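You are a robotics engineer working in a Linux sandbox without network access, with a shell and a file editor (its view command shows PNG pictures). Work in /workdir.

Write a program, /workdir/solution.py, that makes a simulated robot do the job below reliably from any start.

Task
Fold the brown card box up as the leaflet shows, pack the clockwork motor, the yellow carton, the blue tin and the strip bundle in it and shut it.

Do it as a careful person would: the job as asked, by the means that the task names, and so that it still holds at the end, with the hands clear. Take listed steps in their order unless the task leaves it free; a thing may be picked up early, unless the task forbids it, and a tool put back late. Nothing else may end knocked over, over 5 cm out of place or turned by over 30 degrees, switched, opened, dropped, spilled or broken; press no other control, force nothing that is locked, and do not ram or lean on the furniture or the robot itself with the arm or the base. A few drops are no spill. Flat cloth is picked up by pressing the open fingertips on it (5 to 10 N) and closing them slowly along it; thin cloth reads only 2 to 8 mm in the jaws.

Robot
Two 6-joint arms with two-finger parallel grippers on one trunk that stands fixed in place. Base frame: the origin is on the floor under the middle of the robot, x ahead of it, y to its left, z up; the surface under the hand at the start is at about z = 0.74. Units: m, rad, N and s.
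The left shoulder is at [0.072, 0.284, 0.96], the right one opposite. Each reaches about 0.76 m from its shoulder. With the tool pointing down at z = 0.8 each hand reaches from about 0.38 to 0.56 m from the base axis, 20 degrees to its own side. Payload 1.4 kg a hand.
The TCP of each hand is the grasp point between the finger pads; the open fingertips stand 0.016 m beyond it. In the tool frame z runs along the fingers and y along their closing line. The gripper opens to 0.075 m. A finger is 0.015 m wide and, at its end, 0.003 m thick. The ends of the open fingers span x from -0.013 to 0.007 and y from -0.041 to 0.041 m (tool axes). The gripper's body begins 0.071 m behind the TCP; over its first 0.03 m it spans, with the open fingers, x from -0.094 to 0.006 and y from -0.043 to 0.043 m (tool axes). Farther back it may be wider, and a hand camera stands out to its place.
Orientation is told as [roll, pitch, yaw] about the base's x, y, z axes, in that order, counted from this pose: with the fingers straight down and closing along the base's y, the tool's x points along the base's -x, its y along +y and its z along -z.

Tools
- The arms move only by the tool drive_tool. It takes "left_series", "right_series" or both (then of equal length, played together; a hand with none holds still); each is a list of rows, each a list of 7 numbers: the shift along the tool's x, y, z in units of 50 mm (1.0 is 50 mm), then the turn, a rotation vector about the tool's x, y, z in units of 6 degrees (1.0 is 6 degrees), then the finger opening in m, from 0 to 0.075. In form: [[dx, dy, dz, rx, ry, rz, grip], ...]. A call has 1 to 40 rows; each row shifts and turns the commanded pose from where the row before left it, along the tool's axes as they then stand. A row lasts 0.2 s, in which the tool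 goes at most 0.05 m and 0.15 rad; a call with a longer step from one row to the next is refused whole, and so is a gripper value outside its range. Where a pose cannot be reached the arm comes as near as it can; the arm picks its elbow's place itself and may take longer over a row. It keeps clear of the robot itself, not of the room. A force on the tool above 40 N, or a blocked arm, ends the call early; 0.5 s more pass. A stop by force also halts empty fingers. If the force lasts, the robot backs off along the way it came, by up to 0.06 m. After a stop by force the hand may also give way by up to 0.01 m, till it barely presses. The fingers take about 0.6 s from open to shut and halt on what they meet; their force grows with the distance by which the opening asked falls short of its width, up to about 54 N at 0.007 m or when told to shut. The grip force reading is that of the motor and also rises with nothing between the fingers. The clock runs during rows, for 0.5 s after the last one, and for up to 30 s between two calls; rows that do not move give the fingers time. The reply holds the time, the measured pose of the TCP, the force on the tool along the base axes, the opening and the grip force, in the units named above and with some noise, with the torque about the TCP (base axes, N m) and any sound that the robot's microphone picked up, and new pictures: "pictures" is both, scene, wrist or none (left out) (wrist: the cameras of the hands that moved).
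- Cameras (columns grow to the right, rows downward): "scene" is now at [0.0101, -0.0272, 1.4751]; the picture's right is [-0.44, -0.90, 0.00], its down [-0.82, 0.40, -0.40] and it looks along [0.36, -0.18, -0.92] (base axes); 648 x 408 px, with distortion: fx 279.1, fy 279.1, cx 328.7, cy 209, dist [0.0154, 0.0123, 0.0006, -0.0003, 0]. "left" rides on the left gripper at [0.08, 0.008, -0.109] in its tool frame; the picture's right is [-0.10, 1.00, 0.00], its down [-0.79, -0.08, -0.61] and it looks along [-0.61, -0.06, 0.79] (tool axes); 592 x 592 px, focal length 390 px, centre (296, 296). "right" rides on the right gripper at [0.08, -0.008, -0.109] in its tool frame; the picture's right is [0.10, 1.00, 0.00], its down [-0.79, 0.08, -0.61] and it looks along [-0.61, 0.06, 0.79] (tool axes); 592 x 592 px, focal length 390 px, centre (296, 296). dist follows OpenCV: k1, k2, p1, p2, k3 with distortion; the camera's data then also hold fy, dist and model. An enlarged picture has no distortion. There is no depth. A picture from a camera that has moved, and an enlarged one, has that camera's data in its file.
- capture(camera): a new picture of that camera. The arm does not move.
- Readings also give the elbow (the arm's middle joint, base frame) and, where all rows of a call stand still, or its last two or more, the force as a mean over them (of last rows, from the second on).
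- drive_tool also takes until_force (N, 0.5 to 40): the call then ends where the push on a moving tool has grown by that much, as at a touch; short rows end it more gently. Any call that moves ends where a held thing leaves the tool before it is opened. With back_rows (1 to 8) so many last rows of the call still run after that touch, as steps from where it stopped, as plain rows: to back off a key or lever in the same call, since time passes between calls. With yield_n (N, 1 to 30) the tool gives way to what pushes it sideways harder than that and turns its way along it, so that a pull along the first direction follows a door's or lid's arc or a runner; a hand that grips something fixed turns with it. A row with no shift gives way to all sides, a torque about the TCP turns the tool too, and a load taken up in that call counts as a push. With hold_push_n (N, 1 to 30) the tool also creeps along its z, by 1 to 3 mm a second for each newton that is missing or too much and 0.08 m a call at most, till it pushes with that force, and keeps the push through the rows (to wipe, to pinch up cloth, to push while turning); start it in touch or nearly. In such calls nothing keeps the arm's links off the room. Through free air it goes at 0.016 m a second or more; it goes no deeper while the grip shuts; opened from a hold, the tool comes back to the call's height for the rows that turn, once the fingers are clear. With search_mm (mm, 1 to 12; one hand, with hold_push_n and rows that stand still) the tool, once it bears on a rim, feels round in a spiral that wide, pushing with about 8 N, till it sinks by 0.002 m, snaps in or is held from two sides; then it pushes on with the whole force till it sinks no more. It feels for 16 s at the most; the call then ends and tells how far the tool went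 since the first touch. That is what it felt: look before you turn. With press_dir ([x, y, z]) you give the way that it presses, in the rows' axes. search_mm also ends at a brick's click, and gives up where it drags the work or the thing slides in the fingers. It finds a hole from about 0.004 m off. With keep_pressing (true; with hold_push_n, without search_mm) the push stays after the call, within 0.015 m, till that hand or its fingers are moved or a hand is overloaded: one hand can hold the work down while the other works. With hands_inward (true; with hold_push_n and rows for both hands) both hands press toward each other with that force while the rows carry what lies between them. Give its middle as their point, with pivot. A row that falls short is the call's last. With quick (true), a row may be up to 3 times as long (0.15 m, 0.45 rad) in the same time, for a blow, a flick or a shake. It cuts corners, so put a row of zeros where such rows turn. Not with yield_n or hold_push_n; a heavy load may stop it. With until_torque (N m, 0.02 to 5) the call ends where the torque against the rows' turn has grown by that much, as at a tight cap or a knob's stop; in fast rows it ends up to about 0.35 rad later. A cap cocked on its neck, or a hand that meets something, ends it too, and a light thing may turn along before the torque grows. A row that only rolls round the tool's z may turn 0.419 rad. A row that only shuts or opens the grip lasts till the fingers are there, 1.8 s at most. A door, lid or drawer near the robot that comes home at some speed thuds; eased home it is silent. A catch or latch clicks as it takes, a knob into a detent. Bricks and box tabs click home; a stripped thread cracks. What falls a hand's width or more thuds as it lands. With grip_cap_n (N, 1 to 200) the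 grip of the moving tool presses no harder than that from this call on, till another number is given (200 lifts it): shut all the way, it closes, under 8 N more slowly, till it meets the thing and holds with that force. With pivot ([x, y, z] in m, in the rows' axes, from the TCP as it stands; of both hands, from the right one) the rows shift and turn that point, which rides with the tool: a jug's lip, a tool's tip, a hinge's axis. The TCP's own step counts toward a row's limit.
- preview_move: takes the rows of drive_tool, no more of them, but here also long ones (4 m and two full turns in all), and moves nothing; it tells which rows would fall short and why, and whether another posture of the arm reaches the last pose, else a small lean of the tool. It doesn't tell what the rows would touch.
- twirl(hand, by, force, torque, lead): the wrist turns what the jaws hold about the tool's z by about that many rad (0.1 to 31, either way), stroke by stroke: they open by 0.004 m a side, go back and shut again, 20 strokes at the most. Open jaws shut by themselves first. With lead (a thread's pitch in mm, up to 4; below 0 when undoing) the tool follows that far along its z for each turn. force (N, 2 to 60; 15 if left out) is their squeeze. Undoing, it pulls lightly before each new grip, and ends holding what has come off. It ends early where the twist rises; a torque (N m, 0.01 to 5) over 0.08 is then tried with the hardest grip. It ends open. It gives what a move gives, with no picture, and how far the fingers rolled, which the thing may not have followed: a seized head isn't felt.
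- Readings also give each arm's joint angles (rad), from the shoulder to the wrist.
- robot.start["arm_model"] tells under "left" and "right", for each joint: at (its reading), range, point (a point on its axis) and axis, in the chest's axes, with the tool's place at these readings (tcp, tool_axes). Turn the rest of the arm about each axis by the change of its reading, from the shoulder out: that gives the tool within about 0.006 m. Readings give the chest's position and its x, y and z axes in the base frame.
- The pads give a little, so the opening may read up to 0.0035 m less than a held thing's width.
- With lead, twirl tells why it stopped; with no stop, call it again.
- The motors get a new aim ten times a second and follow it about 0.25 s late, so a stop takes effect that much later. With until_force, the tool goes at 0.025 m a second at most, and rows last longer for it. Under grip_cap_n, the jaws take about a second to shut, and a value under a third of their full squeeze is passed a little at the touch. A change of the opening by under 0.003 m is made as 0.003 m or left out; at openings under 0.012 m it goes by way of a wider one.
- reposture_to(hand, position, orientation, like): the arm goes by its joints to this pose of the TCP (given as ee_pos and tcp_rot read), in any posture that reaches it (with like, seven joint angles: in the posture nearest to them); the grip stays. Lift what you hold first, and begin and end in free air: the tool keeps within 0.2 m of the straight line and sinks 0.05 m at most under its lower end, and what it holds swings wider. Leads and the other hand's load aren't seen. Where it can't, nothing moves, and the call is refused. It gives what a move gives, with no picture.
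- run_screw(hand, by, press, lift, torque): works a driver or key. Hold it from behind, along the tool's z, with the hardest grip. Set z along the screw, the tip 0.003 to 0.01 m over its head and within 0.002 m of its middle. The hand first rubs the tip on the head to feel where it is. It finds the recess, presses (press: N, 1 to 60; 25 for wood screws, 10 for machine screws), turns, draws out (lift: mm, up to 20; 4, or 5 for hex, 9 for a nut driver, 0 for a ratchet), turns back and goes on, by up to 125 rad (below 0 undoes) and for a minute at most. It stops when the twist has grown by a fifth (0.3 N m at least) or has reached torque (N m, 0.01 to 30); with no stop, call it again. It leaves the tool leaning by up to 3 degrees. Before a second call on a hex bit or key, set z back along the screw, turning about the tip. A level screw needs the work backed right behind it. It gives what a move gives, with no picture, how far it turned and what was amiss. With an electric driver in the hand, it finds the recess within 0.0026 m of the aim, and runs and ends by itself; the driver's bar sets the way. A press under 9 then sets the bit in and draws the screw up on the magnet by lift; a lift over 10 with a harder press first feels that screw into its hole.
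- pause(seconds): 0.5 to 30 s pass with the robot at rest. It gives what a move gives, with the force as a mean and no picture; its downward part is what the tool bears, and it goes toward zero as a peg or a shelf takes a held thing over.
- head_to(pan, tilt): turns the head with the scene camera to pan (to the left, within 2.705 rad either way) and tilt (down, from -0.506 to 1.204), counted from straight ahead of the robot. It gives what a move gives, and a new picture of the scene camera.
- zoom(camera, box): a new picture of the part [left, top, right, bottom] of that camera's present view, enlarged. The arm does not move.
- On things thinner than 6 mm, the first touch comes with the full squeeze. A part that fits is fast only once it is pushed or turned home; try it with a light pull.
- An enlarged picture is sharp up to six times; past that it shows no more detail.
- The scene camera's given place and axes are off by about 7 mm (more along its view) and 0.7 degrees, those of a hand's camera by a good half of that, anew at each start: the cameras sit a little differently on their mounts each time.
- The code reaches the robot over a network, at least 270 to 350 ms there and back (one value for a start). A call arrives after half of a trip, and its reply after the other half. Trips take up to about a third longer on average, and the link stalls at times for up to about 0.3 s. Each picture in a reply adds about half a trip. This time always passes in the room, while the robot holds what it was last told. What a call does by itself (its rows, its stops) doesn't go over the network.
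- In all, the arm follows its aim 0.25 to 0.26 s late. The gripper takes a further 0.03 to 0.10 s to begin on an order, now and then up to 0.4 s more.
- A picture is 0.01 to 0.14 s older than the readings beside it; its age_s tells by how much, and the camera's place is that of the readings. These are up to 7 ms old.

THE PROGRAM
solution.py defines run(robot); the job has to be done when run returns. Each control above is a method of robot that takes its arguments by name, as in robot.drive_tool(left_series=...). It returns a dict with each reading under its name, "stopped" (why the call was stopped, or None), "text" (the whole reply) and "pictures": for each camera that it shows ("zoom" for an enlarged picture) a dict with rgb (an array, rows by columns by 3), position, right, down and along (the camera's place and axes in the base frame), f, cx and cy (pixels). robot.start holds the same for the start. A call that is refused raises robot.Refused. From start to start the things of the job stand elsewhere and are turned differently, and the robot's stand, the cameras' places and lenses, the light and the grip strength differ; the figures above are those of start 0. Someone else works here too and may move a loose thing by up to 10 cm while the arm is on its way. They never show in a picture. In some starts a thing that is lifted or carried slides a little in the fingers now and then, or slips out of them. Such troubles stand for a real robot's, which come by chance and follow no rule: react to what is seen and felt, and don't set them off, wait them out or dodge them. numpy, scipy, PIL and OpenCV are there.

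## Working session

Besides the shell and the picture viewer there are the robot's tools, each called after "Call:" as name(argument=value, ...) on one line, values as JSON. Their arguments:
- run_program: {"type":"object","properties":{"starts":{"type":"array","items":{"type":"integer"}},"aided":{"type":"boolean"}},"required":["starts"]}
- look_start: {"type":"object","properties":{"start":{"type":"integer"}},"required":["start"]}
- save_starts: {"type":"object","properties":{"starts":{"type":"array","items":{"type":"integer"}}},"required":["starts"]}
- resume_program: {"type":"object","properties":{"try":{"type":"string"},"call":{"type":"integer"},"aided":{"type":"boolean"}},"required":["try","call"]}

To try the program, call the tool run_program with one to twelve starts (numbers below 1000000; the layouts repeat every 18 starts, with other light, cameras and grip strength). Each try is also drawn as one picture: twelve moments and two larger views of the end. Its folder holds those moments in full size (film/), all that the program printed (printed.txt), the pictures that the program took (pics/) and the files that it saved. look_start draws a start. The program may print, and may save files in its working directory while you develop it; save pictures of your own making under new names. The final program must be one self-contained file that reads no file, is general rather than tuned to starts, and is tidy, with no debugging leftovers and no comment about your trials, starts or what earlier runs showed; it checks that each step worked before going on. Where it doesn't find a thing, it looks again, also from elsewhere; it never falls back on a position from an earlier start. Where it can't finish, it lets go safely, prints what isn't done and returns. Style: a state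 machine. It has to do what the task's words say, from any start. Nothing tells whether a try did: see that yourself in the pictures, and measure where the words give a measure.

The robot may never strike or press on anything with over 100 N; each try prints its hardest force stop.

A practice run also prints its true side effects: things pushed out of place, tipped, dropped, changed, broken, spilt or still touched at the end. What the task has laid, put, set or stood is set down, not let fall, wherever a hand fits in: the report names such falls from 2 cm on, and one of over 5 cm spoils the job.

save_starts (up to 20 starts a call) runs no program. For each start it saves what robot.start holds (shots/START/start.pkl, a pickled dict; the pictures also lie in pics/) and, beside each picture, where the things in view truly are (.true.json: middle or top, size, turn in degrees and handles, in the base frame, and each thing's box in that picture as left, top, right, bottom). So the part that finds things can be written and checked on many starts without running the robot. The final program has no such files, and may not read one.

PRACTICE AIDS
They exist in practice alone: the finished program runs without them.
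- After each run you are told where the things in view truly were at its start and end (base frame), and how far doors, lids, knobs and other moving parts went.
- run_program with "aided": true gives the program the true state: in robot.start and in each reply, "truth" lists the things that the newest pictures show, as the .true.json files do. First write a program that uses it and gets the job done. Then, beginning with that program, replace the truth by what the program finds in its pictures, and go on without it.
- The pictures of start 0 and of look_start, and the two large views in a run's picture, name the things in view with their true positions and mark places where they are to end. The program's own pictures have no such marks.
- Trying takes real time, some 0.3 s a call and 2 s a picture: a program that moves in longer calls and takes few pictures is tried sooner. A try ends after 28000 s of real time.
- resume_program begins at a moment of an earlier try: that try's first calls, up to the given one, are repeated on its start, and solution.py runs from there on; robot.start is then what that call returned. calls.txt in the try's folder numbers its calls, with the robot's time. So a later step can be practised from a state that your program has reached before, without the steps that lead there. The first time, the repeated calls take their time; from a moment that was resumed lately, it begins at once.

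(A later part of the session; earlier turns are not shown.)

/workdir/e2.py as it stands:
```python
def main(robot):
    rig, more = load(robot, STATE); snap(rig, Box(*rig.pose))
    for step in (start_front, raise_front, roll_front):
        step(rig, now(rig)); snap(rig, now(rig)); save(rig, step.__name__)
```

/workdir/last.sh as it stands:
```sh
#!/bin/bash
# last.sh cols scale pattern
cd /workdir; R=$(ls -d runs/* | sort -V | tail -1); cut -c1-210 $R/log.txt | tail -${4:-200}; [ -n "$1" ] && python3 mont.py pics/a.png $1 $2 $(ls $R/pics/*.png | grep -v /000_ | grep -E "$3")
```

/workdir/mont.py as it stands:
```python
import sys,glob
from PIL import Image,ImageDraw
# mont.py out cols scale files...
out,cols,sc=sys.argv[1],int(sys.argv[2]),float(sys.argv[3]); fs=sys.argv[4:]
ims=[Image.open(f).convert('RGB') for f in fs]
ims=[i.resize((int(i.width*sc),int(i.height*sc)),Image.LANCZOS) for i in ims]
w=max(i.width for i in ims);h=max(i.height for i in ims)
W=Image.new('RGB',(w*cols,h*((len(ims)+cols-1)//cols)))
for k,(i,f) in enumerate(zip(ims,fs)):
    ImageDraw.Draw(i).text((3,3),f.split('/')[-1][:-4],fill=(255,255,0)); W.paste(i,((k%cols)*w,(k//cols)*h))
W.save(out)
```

Call:
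resume_program(try="046_start5", call=77, aided=true)

```text
start 5: the program ran to its end; ended at 237 s after 26 calls; force stops 0; side effects: spares box is still touched; picture: runs/047_start5/film.png
truly, at the start (base frame, m): brown card box middle [0.406, -0.016, 0.741], turned -170.0 degrees; brown card box inside top [0.406, -0.018, 0.743], turned -170.0 degrees; yellow carton middle [0.293, 0.322, 0.751], turned 83.0 degrees; blue tin middle [0.36, 0.245, 0.751], turned 101.0 degrees; strip bundle middle [0.418, -0.434, 0.748], turned 124.0 degrees; brown card box right back ear middle [0.307, -0.143, 0.741], turned to 0.0 degrees (shut 90.0, open 0.0); brown card box right front ear middle [0.27, 0.069, 0.741], turned to -0.0 degrees (shut 90.0, open 0.0); brown card box right lid wing middle [0.336, -0.248, 0.741], turned to 0.0 degrees (shut 90.0, open 0.0); brown card box right side middle [0.288, -0.037, 0.741], turned to 0.0 degrees (shut 90.0, open 0.0); brown card box back wall middle [0.425, -0.124, 0.741], turned to -0.0 degrees (shut 90.0, open 0.0); brown card box wall top middle [0.382, 0.122, 0.741], turned to -0.0 degrees (shut 90.0, open 0.0); brown card box inner wall middle [0.377, 0.152, 0.741], turned to -0.0 degrees (shut 90.0, open 0.0); brown card box front wall middle [0.387, 0.091, 0.741], turned to -0.0 degrees (shut 90.0, open 0.0); brown card box lid middle [0.442, -0.226, 0.741], turned to 0.0 degrees (shut 90.0, open 0.0); brown card box lid flap middle [0.459, -0.324, 0.741], turned to 0.0 degrees (shut 90.0, open 0.0); brown card box left back ear middle [0.542, -0.102, 0.741], turned to 0.0 degrees (shut 90.0, open 0.0)
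truly, at the end (base frame, m): brown card box middle [0.42, -0.013, 0.741], turned -178.0 degrees; clockwork motor middle [0.646, -0.328, 0.751], turned 173.0 degrees; brown card box inside top [0.42, -0.015, 0.743], turned -178.0 degrees; yellow carton middle [0.293, 0.322, 0.751], turned 83.0 degrees; blue tin middle [0.36, 0.245, 0.751], turned 101.0 degrees; strip bundle middle [0.418, -0.434, 0.748], turned 124.0 degrees; brown card box back wall middle [0.423, -0.122, 0.743], turned to 2.4 degrees (shut 90.0, open 0.0); brown card box inner wall middle [0.417, 0.098, 0.817], turned to 33.9 degrees (shut 90.0, open 0.0); brown card box left back ear middle [0.526, -0.117, 0.768], turned to -15.1 degrees (shut 90.0, open 0.0); brown card box left side middle [0.516, -0.01, 0.769], turned to 81.8 degrees (shut 90.0, open 0.0); brown card box wall top middle [0.417, 0.104, 0.787], turned to 22.0 degrees (shut 90.0, open 0.0); brown card box right side middle [0.325, -0.016, 0.769], turned to 81.9 degrees (shut 90.0, open 0.0); brown card box right back ear middle [0.317, -0.121, 0.767], turned to -22.3 degrees (shut 90.0, open 0.0); brown card box front wall middle [0.417, 0.086, 0.763], turned to 50.7 degrees (shut 90.0, open 0.0); brown card box lid middle [0.426, -0.226, 0.745], turned to -1.3 degrees (shut 90.0, open 0.0); brown card box left front ear middle [0.485, 0.072, 0.773], turned to 80.7 degrees (shut 90.0, open 0.0)
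truly, parts that move: brown card box right back ear turns from 90 (shut) to 0 (open) degrees: 0 at the start, -22.9 to 0 on the way, -22.3 at the end; brown card box right front ear turns from 90 (shut) to 0 (open) degrees: -0 at the start, -22.9 to 114.5 on the way, 98.9 at the end; brown card box right lid wing turns from 90 (shut) to 0 (open) degrees: 0 at the start, 0 to 0 on the way, 0 at the end; brown card box right side turns from 90 (shut) to 0 (open) degrees: 0 at the start, 0 to 88.7 on the way, 81.9 at the end; brown card box back wall turns from 90 (shut) to 0 (open) degrees: -0 at the start, -0 to 2.4 on the way, 2.4 at the end; brown card box wall top turns from 90 (shut) to 0 (open) degrees: -0 at the start, -0.1 to 46.9 on the way, 22 at the end; brown card box inner wall turns from 90 (shut) to 0 (open) degrees: -0 at the start, -0 to 62.7 on the way, 33.9 at the end; brown card box front wall turns from 90 (shut) to 0 (open) degrees: -0 at the start, -0 to 93.1 on the way, 50.7 at the end
```

```bash
cd /workdir && ./last.sh "" "" "" 60 | sed 's/FBE-15 NBE-23//'
```

```text
   touch left -0.7 1.5 [-0.  -0.4 -3.7]
198 l[-5 -140 60]e[-0 19 -1]F[0 6 -1]o40.5 | -0 0 0 FS82 NS85 FFE63 NFE62 FW4 WT47 IW15  BW2
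200 l[-5 -192 19]e[-0 -2 -4]F[-0 0 1]o39.9 | -0 0 0 FS82 NS85 FFE63 NFE62 WT18  BW2
== start_front call 84
207 l[-6 -159 28]e[-1 1 3]F[0 0 -0]o2.1 | -0 -0 -0 FS82 NS85 FFE63 NFE62 FW5 WT33 IW6  BW2
211 l[-6 -71 87]e[-1 1 -1]F[0 2 0]o2.1 | -1 -1 -1 FS73 NS78 FFE88 NFE88 FW86 WT26 IW2 FBE-15 NBE-22 BW2
214 l[-4 -109 132]e[1 -0 -3]F[0 -0 1]o39.6 r[-8 45 7]e[2 2 2]F[-1 -1 -18] | -1 -1 -1 FS73 NS78 FFE68 NFE73 FW40 WT22 FBE-15 NBE-22 BW2
== raise_front call 89
218 l[-5 -147 82]e[0 2 1]F[-0 1 -0]o59.4 | 0 0 0 FS73 NS78 FFE77 NFE80 FW56 WT26 IW2 FBE-15 NBE-22 BW2
220 l[-4 -109 91]e[1 6 2]F[-0 1 -0]o59.4 | 0 0 0 FS73 NS78 FFE85 NFE86 FW77 WT29 IW3 FBE-15 NBE-22 BW2
222 l[-4 -81 86]e[1 7 4]F[-0 1 -2]o59.4 | 0 0 0 FS74 NS78 FFE97 NFE94 FW89 WT38 IW7 FBE-15 NBE-22 BW2
224 l[-5 -71 79]e[-0 3 10]F[-1 0 -7]o59.4 | 0 0 0 FS76 NS79 FFE103 NFE98 FW92 WT38 IW24 FBE-15 NBE-22 BW2
225 l[-6 -68 70]e[-1 4 15]F[-1 -0 -10]o59.7 | 0 0 0 FS78 NS79 FFE104 NFE97 FW92 WT34 IW43 FBE-15 NBE-22 BW2
226 l[-7 -66 67]e[-2 7 24]F[-2 -2 -13]o59.7 | 0 0 0 FS79 NS80 FFE106 NFE107 FW93 WT30 IW55 FBE-15 NBE-22 BW2
228 l[-7 -64 64]e[-2 11 33]F[-3 -2 -17]o56.7 | 0 0 0 FS80 NS80 FFE106 NFE106 FW93 WT28 IW62 FBE-15 NBE-22 BW2
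== over call 98
230 l[-6 -57 62]e[-2 21 37]F[-4 -0 -16]o40.2 | 0 0 0 FS81 NS81 FFE106 NFE106 FW93 WT30 IW63 FBE-15 NBE-22 BW2
232 l[-7 -63 64]e[-2 15 39]F[-4 1 -17]o21.9 | -1 0 0 FS81 NS81 FFE106 NFE106 FW92 WT32 IW61 FBE-15 NBE-22 BW2
234 l[-10 -70 66]e[-5 8 41]F[-4 2 -18] | -1 1 -0 FS82 NS82 FFE99 NFE99 FW92 WT44 IW45 FBE-15 NBE-22 BW2
237 l[-6 -174 125]e[-1 1 -1]F[0 -0 1]o30.0 r[-7 46 8]e[2 2 2]F[-1 -1 -19] | -1 1 -0 FS82 NS82 FFE81 NFE99 FW51 WT22 IW34 FBE-15 NBE-22 BW2
== roll_front call 103
```

```bash
cd /workdir && ls && wc -l src/*.py e2.py
```

```text
__pycache__
cal.py
dry.py
e1.py
e2.py
e3.py
fitcol.py
geo.py
last.sh
mk.sh
mk2.sh
mont.py
pics
runs
s1.py
s2.py
s3.py
s4.py
s5.py
s6.py
shots
solution.py
src
start0
t.py
top.py
  148 src/a_kin.py
   97 src/b_box.py
  165 src/c_see.py
  122 src/d2_plan.py
  210 src/d_arm.py
  170 src/dev.py
   96 src/dev2.py
   95 src/e_fold.py
   84 src/e_start.py
   95 src/kin.py
   26 src/model.py
    7 src/z_dev.py
    4 e2.py
 1319 total
```

```bash
cd /workdir && cat src/a_kin.py src/b_box.py
```

```text
import cv2
import numpy as np
from scipy import ndimage
from scipy.optimize import least_squares
from scipy.spatial.distance import cdist
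from scipy.spatial.transform import Rotation as Rot

# ---------------------------------------------------------------- arm model

HANDS = ('left', 'right')
SIDE = {'left': 1.0, 'right': -1.0}
TABLE = 0.74
UPPER, FORE, FORE_BEND, WRIST, HAND, OFFSET, TIP = 0.264, 0.2522, 0.2402, 0.0739, 0.1665, 0.044, 0.016
Q_LOW = np.array([-2.583, -1.535, 0.035, -1.535, 0.035, -2.059])
Q_HIGH = np.array([3.019, 2.059, 3.054, 1.535, 3.106, 2.059])
STIFFNESS = np.array([75.0, 75.0, 75.0, 10.5, 10.5, 10.5])
FLEX = np.array([1.0, 1.0, 1.5, 10.0, 10.0, 10.0]) / 1000
DOWN = np.diag([-1.0, 1.0, -1.0])
X, Y, Z = np.eye(3)


def unit(v):
    v = np.asarray(v, float)
    return v / np.linalg.norm(v)


def rot(axis, angle):
    x, y, z = unit(axis)
    K = np.array([[0, -z, y], [z, 0, -x], [-y, x, 0]])
    return np.eye(3) + np.sin(angle) * K + (1 - np.cos(angle)) * K @ K


def turn(axis, degrees):
    return rot(axis, np.radians(degrees))


def rotvec(R):
    return Rot.from_matrix(R).as_rotvec()


def matrix(v):
    return Rot.from_rotvec(v).as_matrix()


def fk(hand, q):
    """Fingertip position, tool axes, and the joints' places and axes."""
    s = SIDE[hand]
    out = np.array([np.cos(q[0]), -s * np.sin(q[0]), 0.0])
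    across = np.array([-out[1], out[0], 0.0])

    def link(angle):
        return out * np.sin(angle) + Z * np.cos(angle)

    shoulder = np.array([0.06, 0.3 * s, 0.96]) + 0.02 * out
    elbow = shoulder + UPPER * link(q[1])
    wrist = elbow + FORE * link(q[1] + q[2] - FORE_BEND)
    pitch = q[1] + q[2] + q[3]
    knuckle = wrist + WRIST * link(pitch)
    R = np.column_stack([link(pitch + np.pi / 2), across, link(pitch)])
    axes = [-s * Z, across, across, across, -s * R[:, 0]]
    R = R @ rot(X, -s * (q[4] - np.pi / 2)) @ rot(Z, -s * q[5])
    places = np.array([shoulder - 0.02 * out, shoulder, elbow, wrist, knuckle, knuckle])
    return knuckle + (HAND + TIP) * R[:, 2] + OFFSET * R[:, 0], R, places, np.array(axes + [-s * R[:, 2]])


def ik(hand, p, R):
    """Joint angles for a fingertip pose and the least room left to a joint's end (below 0: out of reach)."""
    s = SIDE[hand]
    z = R[:, 2]
    knuckle = p - (HAND + TIP) * z - OFFSET * R[:, 0] - np.array([0.06, 0.3 * s, 0.96])
    azimuth = np.arctan2(knuckle[1], knuckle[0])
    out = np.array([np.cos(azimuth), np.sin(azimuth), 0.0])
    across = np.array([-out[1], out[0], 0.0])
    pitch = np.arctan2(z @ out, z[2]) % (2 * np.pi)
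    lean = np.arcsin(np.clip(-z @ across, -1, 1))
    frame = np.column_stack([out * np.cos(pitch) - Z * np.sin(pitch), across, out * np.sin(pitch) + Z * np.cos(pitch)])
    rest = (frame @ rot(X, lean)).T @ R
    a = knuckle @ out - 0.02 - WRIST * np.sin(pitch)
    b = knuckle[2] - WRIST * np.cos(pitch)
    c = (a * a + b * b - UPPER ** 2 - FORE ** 2) / (2 * UPPER * FORE)
    bend = np.arccos(np.clip(c, -1, 1))
    lift = np.arctan2(a, b) - np.arctan2(FORE * np.sin(bend), UPPER + FORE * np.cos(bend))
    q = np.array([-s * azimuth, lift, bend + FORE_BEND, pitch - lift - bend - FORE_BEND, np.pi / 2 - s * lean,
                  -s * np.arctan2(rest[1, 0], rest[0, 0])])
    return q, min((q - Q_LOW).min(), (Q_HIGH - q).min(), bend - 0.15 if c < 1 else 0.85 - c)


def jacobian(hand, q):
    p, _, places, axes = fk(hand, q)
    return np.vstack([np.cross(axes, p - places).T, axes.T])


def holding_torque(hand, q):
    """Joint torques that bear the arm's own weight."""
    p, R, places, axes = fk(hand, q)
    masses = [(1, 1.5, (places[1] + places[2]) / 2), (2, 1.0, (places[2] + places[3]) / 2),
              (3, 0.85, places[4]), (5, 0.8, p + R @ [-0.03, 0, -0.126])]
    torque = np.zeros(6)
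    for last, mass, middle in masses:
        torque[:last + 1] += 9.81 * mass * np.cross(axes, middle - places)[:last + 1, 2]
    return torque


# Capsules round the links: link, two ends and radius (mm). Link 3 is the hand, link 4 a finger.
LINKS = [(0, (0, 0, 0), (0, 0, 264), 45), (0, (0, 0, 250), (0, 0, 264), 90), (1, (-61, -8, 36), (6, 5, 242), 37), (2, (0, -9, -17), (-9, 0, 8), 49),
         (2, (-69, 0, 73), (5, 0, 62), 35), (3, (-44, 0, -166), (-44, 0, -126), 28), (3, (-84, -42, -102), (-84, 42, -116), 10),
         (3, (-5, -38, -106), (-5, 38, -106), 10), (3, (83, 0, -143), (-20, 0, -144), 6), (3, (84, 0, -126), (95, 0, -140), 14),
         (4, (0, 0, -2), (0, 14, -78), 6), (4, (-6, 0, -6), (-66, 10, -84), 6)]


def capsules(hand, q, opening):
    p, R, places, axes = fk(hand, q)
    frames = []
    for a, b in zip(places[1:4], places[2:5]):
        z = unit(b - a)
        frames.append((a, np.column_stack([np.cross(axes[1], z), axes[1], z])))
    frames.append((p, R))
    out = []
    for link, a, b, radius in LINKS:
        for m in (1, -1) if link == 4 else (1,):
            origin, M = frames[min(link, 3)]
            origin = origin + (link == 4) * m * opening / 2 * M[:, 1]
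            out.append(np.r_[origin + M @ np.multiply(a, (1, m, 1)) / 1000, origin + M @ np.multiply(b, (1, m, 1)) / 1000, radius / 1000])
    return np.array(out)


def clearance(one, two):
    d1, d2 = (one[:, 3:6] - one[:, :3])[:, None], (two[:, 3:6] - two[:, :3])[None]
    r = one[:, None, :3] - two[None, :, :3]
    a, e = (d1 * d1).sum(-1), (d2 * d2).sum(-1)
    f, c, b = (d2 * r).sum(-1), (d1 * r).sum(-1), (d1 * d2).sum(-1)
    s = np.clip((b * f - c * e) / (a * e - b * b + 1e-14), 0, 1)
    t = np.clip((b * s + f) / e, 0, 1)
    s = np.clip((b * t - c) / a, 0, 1)
    return (np.linalg.norm(r + d1 * s[..., None] - d2 * t[..., None], axis=-1) - one[:, None, 6] - two[None, :, 6]).min()


def beads(parts, count=5):
    """Capsules as rows of spheres: middles and radii."""
    t = np.linspace(0, 1, count)[:, None, None]
    return (parts[:, :3] * (1 - t) + parts[:, 3:6] * t).reshape(-1, 3), np.tile(parts[:, 6], count)


def body_clearance(parts):
    middles, radii = beads(parts[2:])
    return (np.hypot(np.maximum(middles[:, 0] - 0.165, 0), np.maximum(middles[:, 2] - 0.878, 0)) - radii).min()


# ---------------------------------------------------------------- box model
# Box axes (mm): origin on the table under the middle of the base, y toward the lid, z up.

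CARD = 3.0


def mirrored(points):
    return points + [(-x, y) for x, y in points[::-1]]


def make_panels():
    """Each panel's parent, a point on its crease, the crease's axis and its outline on the flat blank."""
    panels = {
        'base': (None, (0, 0), (1, 0), mirrored([(91.5, -81.5), (91.5, 81.5)])),
        'front': ('base', (0, -81.5), (-1, 0), mirrored([(93, -136.7), (93, -81.5)])),
        'top': ('front', (0, -136.7), (-1, 0), mirrored([(89.4, -143.3), (89.4, -136.7)])),
        'inner': ('top', (0, -143.3), (-1, 0), mirrored([(33, -197), (35, -200), (66, -200), (68, -197), (87.2, -197), (89.3, -143.3)])),
        'back': ('base', (0, 81.5), (1, 0), mirrored([(92.8, 81.5), (92.8, 136.7)])),
        'lid': ('back', (0, 136.7), (1, 0), mirrored([(88, 136.7), (88, 289.7)])),
        'flap': ('lid', (0, 289.7), (1, 0), mirrored([(83, 289.7), (70.4, 335.8)])),
    }
    side = [(91.5, -78.3), (146.8, -78.3), (146.8, 78.3), (91.5, 78.3)]
    ear = [(94.8, 78.3), (145, 78.3), (145, 118.5), (135.4, 138), (94.8, 138)]
    wing = [(87, 143.3), (97, 145.8), (106, 151.5), (113.7, 160.4), (123, 173.8), (134, 194.2), (134, 263.8), (87, 283.3)]
    for s, name in ((1, 'near'), (-1, 'far')):
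        panels[name] = ('base', (s * 91.5, 0), (0, -s), [(s * x, y) for x, y in side[::s]])
        panels[name + ' back ear'] = (name, (0, 78.3), (1, 0), [(s * x, y) for x, y in ear[::s]])
        panels[name + ' front ear'] = (name, (0, -78.3), (-1, 0), [(s * x, -y) for x, y in ear[::-s]])
        panels[name + ' wing'] = ('lid', (s * 87, 0), (0, -s), [(s * x, y) for x, y in wing[::s]])
    return panels


PANELS = make_panels()


def inside(polygon, points):
    a = np.asarray(polygon, float)
    b = np.roll(a, -1, 0)
    x, y = points[:, :1], points[:, 1:2]
    crossing = ((a[:, 1] > y) != (b[:, 1] > y)) & (x < a[:, 0] + (y - a[:, 1]) * (b - a)[:, 0] / ((b - a)[:, 1] + 1e-9))
    return crossing.sum(1) % 2 == 1


def cut_edges(name, step=5.0):
    """Points along a panel's cut edges on the flat blank, with their outward normals."""
    corners = np.array(PANELS[name][3], float)
    points, normals = [], []
    for a, b in zip(corners, np.roll(corners, -1, 0)):
        length = np.linalg.norm(b - a)
        along = (b - a) / length
        for s in np.arange(2.5, length - 2, step):
            points.append(a + s * along)
            normals.append((along[1], -along[0]))
    points, normals = np.reshape(points, (-1, 2)), np.reshape(normals, (-1, 2))
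    joined = np.any([inside(panel[3], points + 0.8 * normals) for panel in PANELS.values()], 0)
    return points[~joined], normals[~joined]


EDGES = {name: cut_edges(name) for name in PANELS}


class Box:
    """Where the box stands and how far each crease is folded (degrees)."""

    def __init__(self, x, y, yaw, angles=None):
        self.pose = np.array([x, y, yaw], float)
        self.origin = np.array([x, y, TABLE])
        self.R = turn(Z, yaw)
        self.angles = dict.fromkeys(PANELS, 0.0) | (angles or {})

    def folded(self, angles):
        return Box(*self.pose, self.angles | angles)

    def at(self, x, y, z):
        return self.origin + self.R @ [x, y, z] / 1000

    def local(self, p):
        return (p - self.origin) @ self.R * 1000

    def frame(self, name):
        """Rotation and shift that take a panel's points from the flat blank (m) to the room."""
        parent, pivot, axis, _ = PANELS[name]
        if parent is None:
            return self.R, self.origin
        R, shift = self.frame(parent)
        fold, pivot = turn([*axis, 0], self.angles[name]), np.array([*pivot, CARD / 2]) / 1000
        return R @ fold, shift + R @ (pivot - fold @ pivot)

    def on(self, name, points):
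        R, shift = self.frame(name)
        return np.asarray(points, float) @ R.T / 1000 + shift

    def tool(self, yaw, about_x=0.0, about_y=0.0):
        """Tool axes: fingers down, camera on the box's +x, turned by yaw, then tilted about the box's axes."""
        return self.R @ turn(Y, about_y) @ turn(X, about_x) @ turn(Z, yaw + 180) @ DOWN
```

```bash
cd /workdir && cat src/d_arm.py src/d2_plan.py
```

```text
# ---------------------------------------------------------------- arms

OPEN = 0.075
APEX = np.array([0.006, 0.0, -0.002])


class Failed(Exception):
    """A step did not work out."""


class Goal:
    """A true fingertip pose, the opening, and the force with which the hand is to push there."""

    def __init__(self, p, R, grip=0.0, force=(0, 0, 0)):
        self.p, self.R, self.grip, self.force = np.array(p, float), R, grip, np.array(force, float)

    def but(self, shift=(0, 0, 0), **changes):
        return Goal(**(dict(p=self.p + shift, R=self.R, grip=self.grip, force=self.force) | changes))

    def toward(self, other, t):
        return Goal(self.p + t * (other.p - self.p), matrix(t * rotvec(other.R @ self.R.T)) @ self.R,
                    self.grip + t * (other.grip - self.grip), self.force + t * (other.force - self.force))


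class Arm:
    """Turns true poses into commands, and readings into true poses, with the arm's measured faults."""

    def __init__(self, hand, reply):
        self.hand = hand
        self.offset = np.zeros(6)
        self.mount = np.zeros(6)
        self.bias = np.zeros(3)
        self.rebase(reply)

    def reading(self, reply):
        R = Rot.from_euler('xyz', reply[self.hand + '_tcp_rot']).as_matrix() @ DOWN
        return np.array(reply[self.hand + '_ee_pos']) + TIP * R[:, 2], R

    def rebase(self, reply):
        self.command = self.reading(reply)
        self.update(reply)
        self.goal = Goal(self.p, self.R, self.opening)

    def update(self, reply):
        self.q = ik(self.hand, *self.reading(reply))[0]
        self.opening = reply[self.hand + '_opening']
        torque = STIFFNESS * (ik(self.hand, *self.command)[0] - self.q)
        self.sag = FLEX * (holding_torque(self.hand, self.q) + torque)
        self.p, self.R = fk(self.hand, self.q + self.offset - self.sag)[:2]
        self.p -= self.bias
        self.force = np.linalg.lstsq(jacobian(self.hand, self.q)[:3].T / [[4], [4], [4], [1], [1], [1]], torque / [4, 4, 4, 1, 1, 1], rcond=None)[0]

    def joints_for(self, goal):
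        q = ik(self.hand, goal.p + self.bias, goal.R)[0]
        torque = jacobian(self.hand, q)[:3].T @ goal.force
        return q - self.offset + FLEX * (holding_torque(self.hand, q) + torque) + torque / STIFFNESS

    def command_for(self, goal):
        return fk(self.hand, self.joints_for(goal))[:2]

    def room(self, goal):
        return min(ik(self.hand, goal.p, goal.R)[1], ik(self.hand, *self.command_for(goal))[1])

    def row(self, goal):
        (p0, R0), (p1, R1) = self.command, self.command_for(goal)
        self.command, self.goal = (p1, R1), goal
        shift = R0.T @ (p1 - TIP * R1[:, 2] - p0 + TIP * R0[:, 2])
        return [*map(float, shift / 0.05), *map(float, rotvec(R0.T @ R1) / np.radians(6)), float(np.clip(goal.grip, 0, OPEN))]

    def camera_change(self, view, q, sag, offset, mount):
        """Shift and turn from where a hand camera is read to be to where it truly is."""
        (p0, R0), (p1, R1) = fk(self.hand, q)[:2], fk(self.hand, q + offset - sag)[:2]
        position = p1 + R1 @ (mount[:3] + matrix(mount[3:]) @ R0.T @ (view.position - p0))
        return np.r_[position - view.position, rotvec(R1 @ matrix(mount[3:]) @ R0.T)]

    def true_view(self, view):
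        return view.moved(self.camera_change(view, self.q, self.sag, self.offset, self.mount))

    def measure_mount(self, view):
        """Finds the camera's place against the open fingertips that it sees."""
        apexes = finger_apexes(view)
        if apexes is None:
            return None
        p, R = fk(self.hand, self.q)[:2]
        rays = np.array([view.ray(apex) @ R for apex in apexes])
        depth = np.linalg.lstsq(np.c_[-rays[0], rays[1]], [0, self.opening + 0.0026, 0], rcond=None)[0]
        error = APEX - (view.position - p) @ R - depth @ rays / 2
        return error if np.abs(error).max() < 0.012 else None


class Rig:
    """Both arms and the cameras."""

    def __init__(self, robot):
        self.robot = robot
        self.reply = robot.start
        self.arms = {hand: Arm(hand, robot.start) for hand in HANDS}
        self.gain = {camera: white_balance(camera, picture) for camera, picture in robot.start['pictures'].items()}
        self.scene = View(robot.start['pictures']['scene'], self.gain['scene'])
        self.scene_change = np.zeros(6)
        self.edge, self.wall, self.leaflet = 0.2, 0.38, 0.52

    def rows_needed(self, hand, a, b, pace, spin):
        (p0, R0), (p1, R1) = self.arms[hand].command_for(a), self.arms[hand].command_for(b)
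        return max(np.linalg.norm(p1 - p0) / pace, np.linalg.norm(rotvec(R0.T @ R1)) / spin)

    def plan(self, tracks, pace, spin):
        now = {hand: self.arms[hand].goal for hand in tracks}
        rows = {hand: [] for hand in tracks}
        for k in range(max(map(len, tracks.values()))):
            then = {hand: track[min(k, len(track) - 1)] or now[hand] for hand, track in tracks.items()}
            count = int(max(self.rows_needed(hand, now[hand], then[hand], pace, spin) for hand in tracks)) + 1
            for hand in tracks:
                rows[hand] += [now[hand].toward(then[hand], (i + 1) / count) for i in range(count)]
            now = then
        return rows

    def move(self, tracks, pace=0.035, spin=0.11, rest=0, **options):
        """Plays each hand's list of goals (None: stay), in step with the other's; pace and spin are per row."""
        rows = self.plan(tracks, pace, spin)
        rows = {hand: goals + goals[-1:] * rest for hand, goals in rows.items()}
        count = max(map(len, rows.values()))
        for first in range(0, count, 40):
            series = {hand + '_series': [self.arms[hand].row(goal) for goal in goals[first:first + 40]] for hand, goals in rows.items()}
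            extra = {key: value for key, value in options.items() if key != 'pictures' or first + 40 >= count}
            self.reply = self.robot.drive_tool(**series, **extra)
            if self.reply['stopped'] or 'out of reach' in self.reply['text']:
                log('CUT', self.reply['stopped'], [l for l in self.reply['text'].split('\n') if 'reach' in l])
                for arm in self.arms.values():
                    arm.rebase(self.reply)
                raise Failed('a move was cut short')
            for arm in self.arms.values():
                arm.update(self.reply)
                if np.linalg.norm(arm.force + self.reply[arm.hand + '_ft_force']) > 14: log('ODD', arm.hand, arm.force, self.reply['text'])

    def touch_down(self, goals, others={}):
        """Lowers fingertips on to the surface that their goals lie on, and learns how far their heights are off."""
        self.move({hand: [goal.but(shift=(0, 0, -0.006), force=(0, 0, -1.5))] for hand, goal in goals.items()} | others, pace=0.012, rest=1)
        for hand, goal in goals.items():
            arm = self.arms[hand]
            error = np.clip(arm.p[2] - goal.p[2], -0.006, 0.009)
            arm.bias[2] += error
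            arm.goal = arm.goal.but(shift=(0, 0, -error))
            arm.update(self.reply)
            log('   touch', hand, round(error * 1000, 1), round(arm.bias[2] * 1000, 1), arm.force)

    def hand_view(self, hand):
        picture = self.reply['pictures'].get(hand) or self.robot.capture(camera=hand)['pictures'][hand]
        return View(picture, self.gain[hand])

    def aim_head(self, pan, tilt):
        self.scene = View(self.robot.head_to(pan=pan, tilt=tilt)['pictures']['scene'], self.gain['scene'])
        return self.scene

    def close_view(self, points, margin=8):
        """The head camera's enlarged picture round some points."""
        pixels = self.scene.moved(self.scene_change).project(np.asarray(points))
        low, high = np.maximum(pixels.min(0) - margin, 0), np.minimum(pixels.max(0) + margin, self.scene.size)
        picture = self.robot.zoom(camera='scene', box=[int(v) for v in (*low, *high)])['pictures']['zoom']
        return View(picture, self.gain['scene']).moved(self.scene_change)


def calibrate(rig, box, shots):
    """Fits the blank's place and the faults of arms and cameras to the places found for the cameras."""
    guess = box.pose

    def misfit(x):
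        centre, spin = box.origin + [x[0], x[1], 0], rot(Z, x[2])
        parts = [x[3:6] / 0.005, x[6:9] / 0.008]
        for i in range(2):
            parts += [x[9 + 9 * i:15 + 9 * i] / [0.01, 0.01, 0.025, 0.03, 0.03, 0.04], x[15 + 9 * i:18 + 9 * i] / 0.005]
        for hand, view, q, sag, found, weight in shots:
            if hand is None:
                change = x[3:9]
            else:
                arm, own = rig.arms[hand], x[9 + 9 * HANDS.index(hand):][:9]
                change = arm.camera_change(view, q, sag, own[:6], np.r_[arm.mount[:3], own[6:]])
            position = box.origin + spin.T @ (view.position + change[:3] - centre)
            parts.append(weight @ np.r_[position - view.position - found[:3], rotvec(spin.T @ matrix(change[3:]) @ matrix(found[3:]).T)])
        return np.concatenate(parts)

    fit = least_squares(misfit, np.zeros(27), loss='soft_l1', f_scale=2.0, x_scale=0.005, max_nfev=20)
    x = fit.x
    rig.scene_change = x[3:9]
    for i, hand in enumerate(HANDS):
        arm = rig.arms[hand]
        arm.offset, arm.mount[3:] = x[9 + 9 * i:15 + 9 * i], x[15 + 9 * i:18 + 9 * i]
        arm.goal = Goal(*fk(hand, ik(hand, *arm.command)[0] + arm.offset - arm.sag)[:2], arm.goal.grip)
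        arm.update(rig.reply)
    log('calibrated', np.abs(fit.fun).max().round(1), np.sqrt((fit.fun ** 2).mean()).round(2), (x[:9] * 1000).round(1), [(np.degrees(a.offset).round(1), (a.mount * 1000).round(1)) for a in rig.arms.values()])
    return Box(guess[0] + x[0], guess[1] + x[1], guess[2] + np.degrees(x[2]))


def shot(rig, hand, view, box):
    """One picture's evidence for calibrate, or None if the blank's outline is not found in it."""
    if hand is None:
        found, play = locate_camera(view, box, (20, 8, 4, 3), np.repeat([0.01, 0.015], 3)), 1e-8 * np.eye(6)
        q = sag = None
    else:
        found = locate_camera(view, box, (45, 25, 12, 6, 3, 3), np.repeat([0.012, 0.06], 3))
        q, sag = rig.arms[hand].q, rig.arms[hand].sag
        _, _, places, axes = fk(hand, q)
        lever = np.vstack([np.cross(axes, view.position - places).T, axes.T])
        play = lever @ lever.T * 0.0025 ** 2 + 1e-7 * np.eye(6)
    if found is None:
        return None
    spread = np.linalg.inv(found[1] + np.eye(6)) + play
    return hand, view, q, sag, found[0], np.linalg.cholesky(np.linalg.inv(spread)).T


# ---------------------------------------------------------------- choosing poses


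def panel_points(name, step=14.0):
    corners = np.array(PANELS[name][3], float)
    grid = np.stack(np.meshgrid(*[np.arange(a + 3, b, step) for a, b in zip(corners.min(0), corners.max(0))]), -1).reshape(-1, 2)
    points = np.vstack([grid[inside(corners, grid)], EDGES[name][0][::2]])
    return np.c_[points, np.full(len(points), CARD / 2)]


POINTS = {name: panel_points(name) for name in PANELS}


def raised_card(*boxes):
    points = np.vstack([box.on(name, POINTS[name]) for box in boxes for name in PANELS])
    return points[points[:, 2] > TABLE + 0.015]


def links(rig, hand, goals):
    """Capsules of an arm at its goals, both where it is told to go and where it comes to lie."""
    arm = rig.arms[hand]
    postures = [(arm.joints_for(goal), goal.grip) for goal in goals]
    postures += [(ik(hand, goal.p, goal.R)[0], goal.grip) for goal in goals if goal.force.any()]
    return np.vstack([capsules(hand, *posture) for posture in postures])


def room(rig, hand, goals, other=None, card=None, fingers=False):
    """The least room (m) that an arm has at these goals: to its joints' ends, the robot, the room, the other arm and the card."""
    arm = rig.arms[hand]
    least = np.inf
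    for goal in goals:
        told, (lies, play) = arm.joints_for(goal), ik(hand, goal.p, goal.R)
        least = min(least, 0.15 * min(play, (told - Q_LOW).min(), (Q_HIGH - told).min(), told[2] - FORE_BEND - 0.15))
        if least < -0.02:
            return least
        told, lies = capsules(hand, told, goal.grip), capsules(hand, lies, goal.grip)
        middles, radii = beads(lies[2:-4])
        least = min(least, body_clearance(told), body_clearance(lies), (middles[:, 2] - radii).min() - TABLE - 0.01,
                    rig.wall - (middles[:, 1] + radii).max(), leaflet_clearance(rig, *beads(lies[2:])))
        if other is not None:
            least = min(least, clearance(np.vstack([told, lies]), other) - 0.015)
        if card is not None and len(card):
            middles, radii = beads(lies[2:] if fingers else lies[2:-4])
            least = min(least, (cdist(middles, card).min(1) - radii).min())
    return least


def leaflet_clearance(rig, middles, radii):
    return (rig.leaflet + 0.25 * (middles[:, 2] - TABLE) - middles[:, 0] - radii).min()


def choose(room_of, *ranges, enough=0.02):
    """Settings, one from each range, that leave enough room or else the most; a range lists its values by preference."""
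    picks = [0] * len(ranges)
    known = {}

    def merit(picks):
        key = tuple(picks)
        if key not in known:
            known[key] = min(room_of(*[values[k] for values, k in zip(ranges, picks)]), enough) - 0.0004 * sum(picks)
        return known[key]

    while True:
        near = [picks[:i] + [k] + picks[i + 1:] for i, values in enumerate(ranges) for k in range(len(values))]
        best = max(near, key=merit)
        if merit(best) <= merit(picks) and merit(picks) < enough / 2:
            best = max([list(map(int, row)) for row in np.random.default_rng(len(known)).integers(list(map(len, ranges)), size=(60, len(ranges)))], key=merit)
        if merit(best) <= merit(picks):
            log('   choose', [values[k] for values, k in zip(ranges, picks)], round(merit(picks) * 1000), len(known))
            return [values[k] for values, k in zip(ranges, picks)]
        picks = best


def other_hand(hand):
    return HANDS[1 - HANDS.index(hand)]


def finger(box, hand, point, lean=25, pitch=0, yaw=90, grip=0.0, force=(0, 0, 0), pad=None):
    """A goal in the box's axes for the shut fingertips, or for the tip of the finger on the side that pad points to.

    The hand leans to its own side, pitches away from the robot, and has its camera toward the robot at yaw 0."""
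    s = SIDE[hand]
    R = box.tool(-s * yaw, s * lean, pitch)
    p = box.at(*point) - 0.005 * np.clip(-5 * R[2, 0], -1, 1) * R[:, 0]
    if pad is not None:
        p -= np.sign(R[:, 1] @ box.R @ pad) * grip / 2 * R[:, 1]
    return Goal(p, R, grip, box.R @ np.array(force, float))


def holder(rig, hand, box, xs, ys, force, work, boxes):
    """A pose in which a hand presses the card down, clear of the other hand's work and of the raised card."""
    other, card = links(rig, other_hand(hand), work), raised_card(*boxes)

    def goal(x, y, *turns):
        return finger(box, hand, (x, y, CARD), *turns, force=force)

    return goal(*choose(lambda *settings: room(rig, hand, [goal(*settings)], other, card, True),
                        xs, ys, (25, 15, 35, 5, 45), (0, 10, -10, 20, -20, 30), (90, 70, 110, 50, 130)))


BLADE = np.array([(6 - t * (13 + 0.75 * h), s * (3 + 0.123 * h), -h) for h in range(0, 80, 5) for t in (0, 0.25, 0.5, 0.75, 1) for s in (1, -1)])


def first_touch(box, name, spot, R):
    """Where the shut fingers, with their tips at a spot of the flat blank, reach deepest into a panel's outer face (mm)."""
    M, shift = box.frame(name)
    local = np.vstack([(box.on(name, (*spot, 0)) + BLADE @ R.T / 1000 - shift) @ M * 1000, (*spot, 0)])
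    local = local[inside(PANELS[name][3], local)]
    return local[local[:, 2].argmax()]


def against(box, name, spot, R, force=0.0, gap=0.0):
    """A goal for the shut fingers to lie against a panel's outer face."""
    inward = box.frame(name)[0][:, 2]
    return Goal(box.on(name, (*spot, -first_touch(box, name, spot, R)[2] - gap)), R, 0.0, inward * force)


def attitude(box, hand, lean=25, pitch=0, yaw=90):
    """Tool axes: the hand leans to its own side, pitches away from the robot, and has its camera toward the robot at yaw 0."""
    return box.tool(-SIDE[hand] * yaw, SIDE[hand] * lean, pitch)
```

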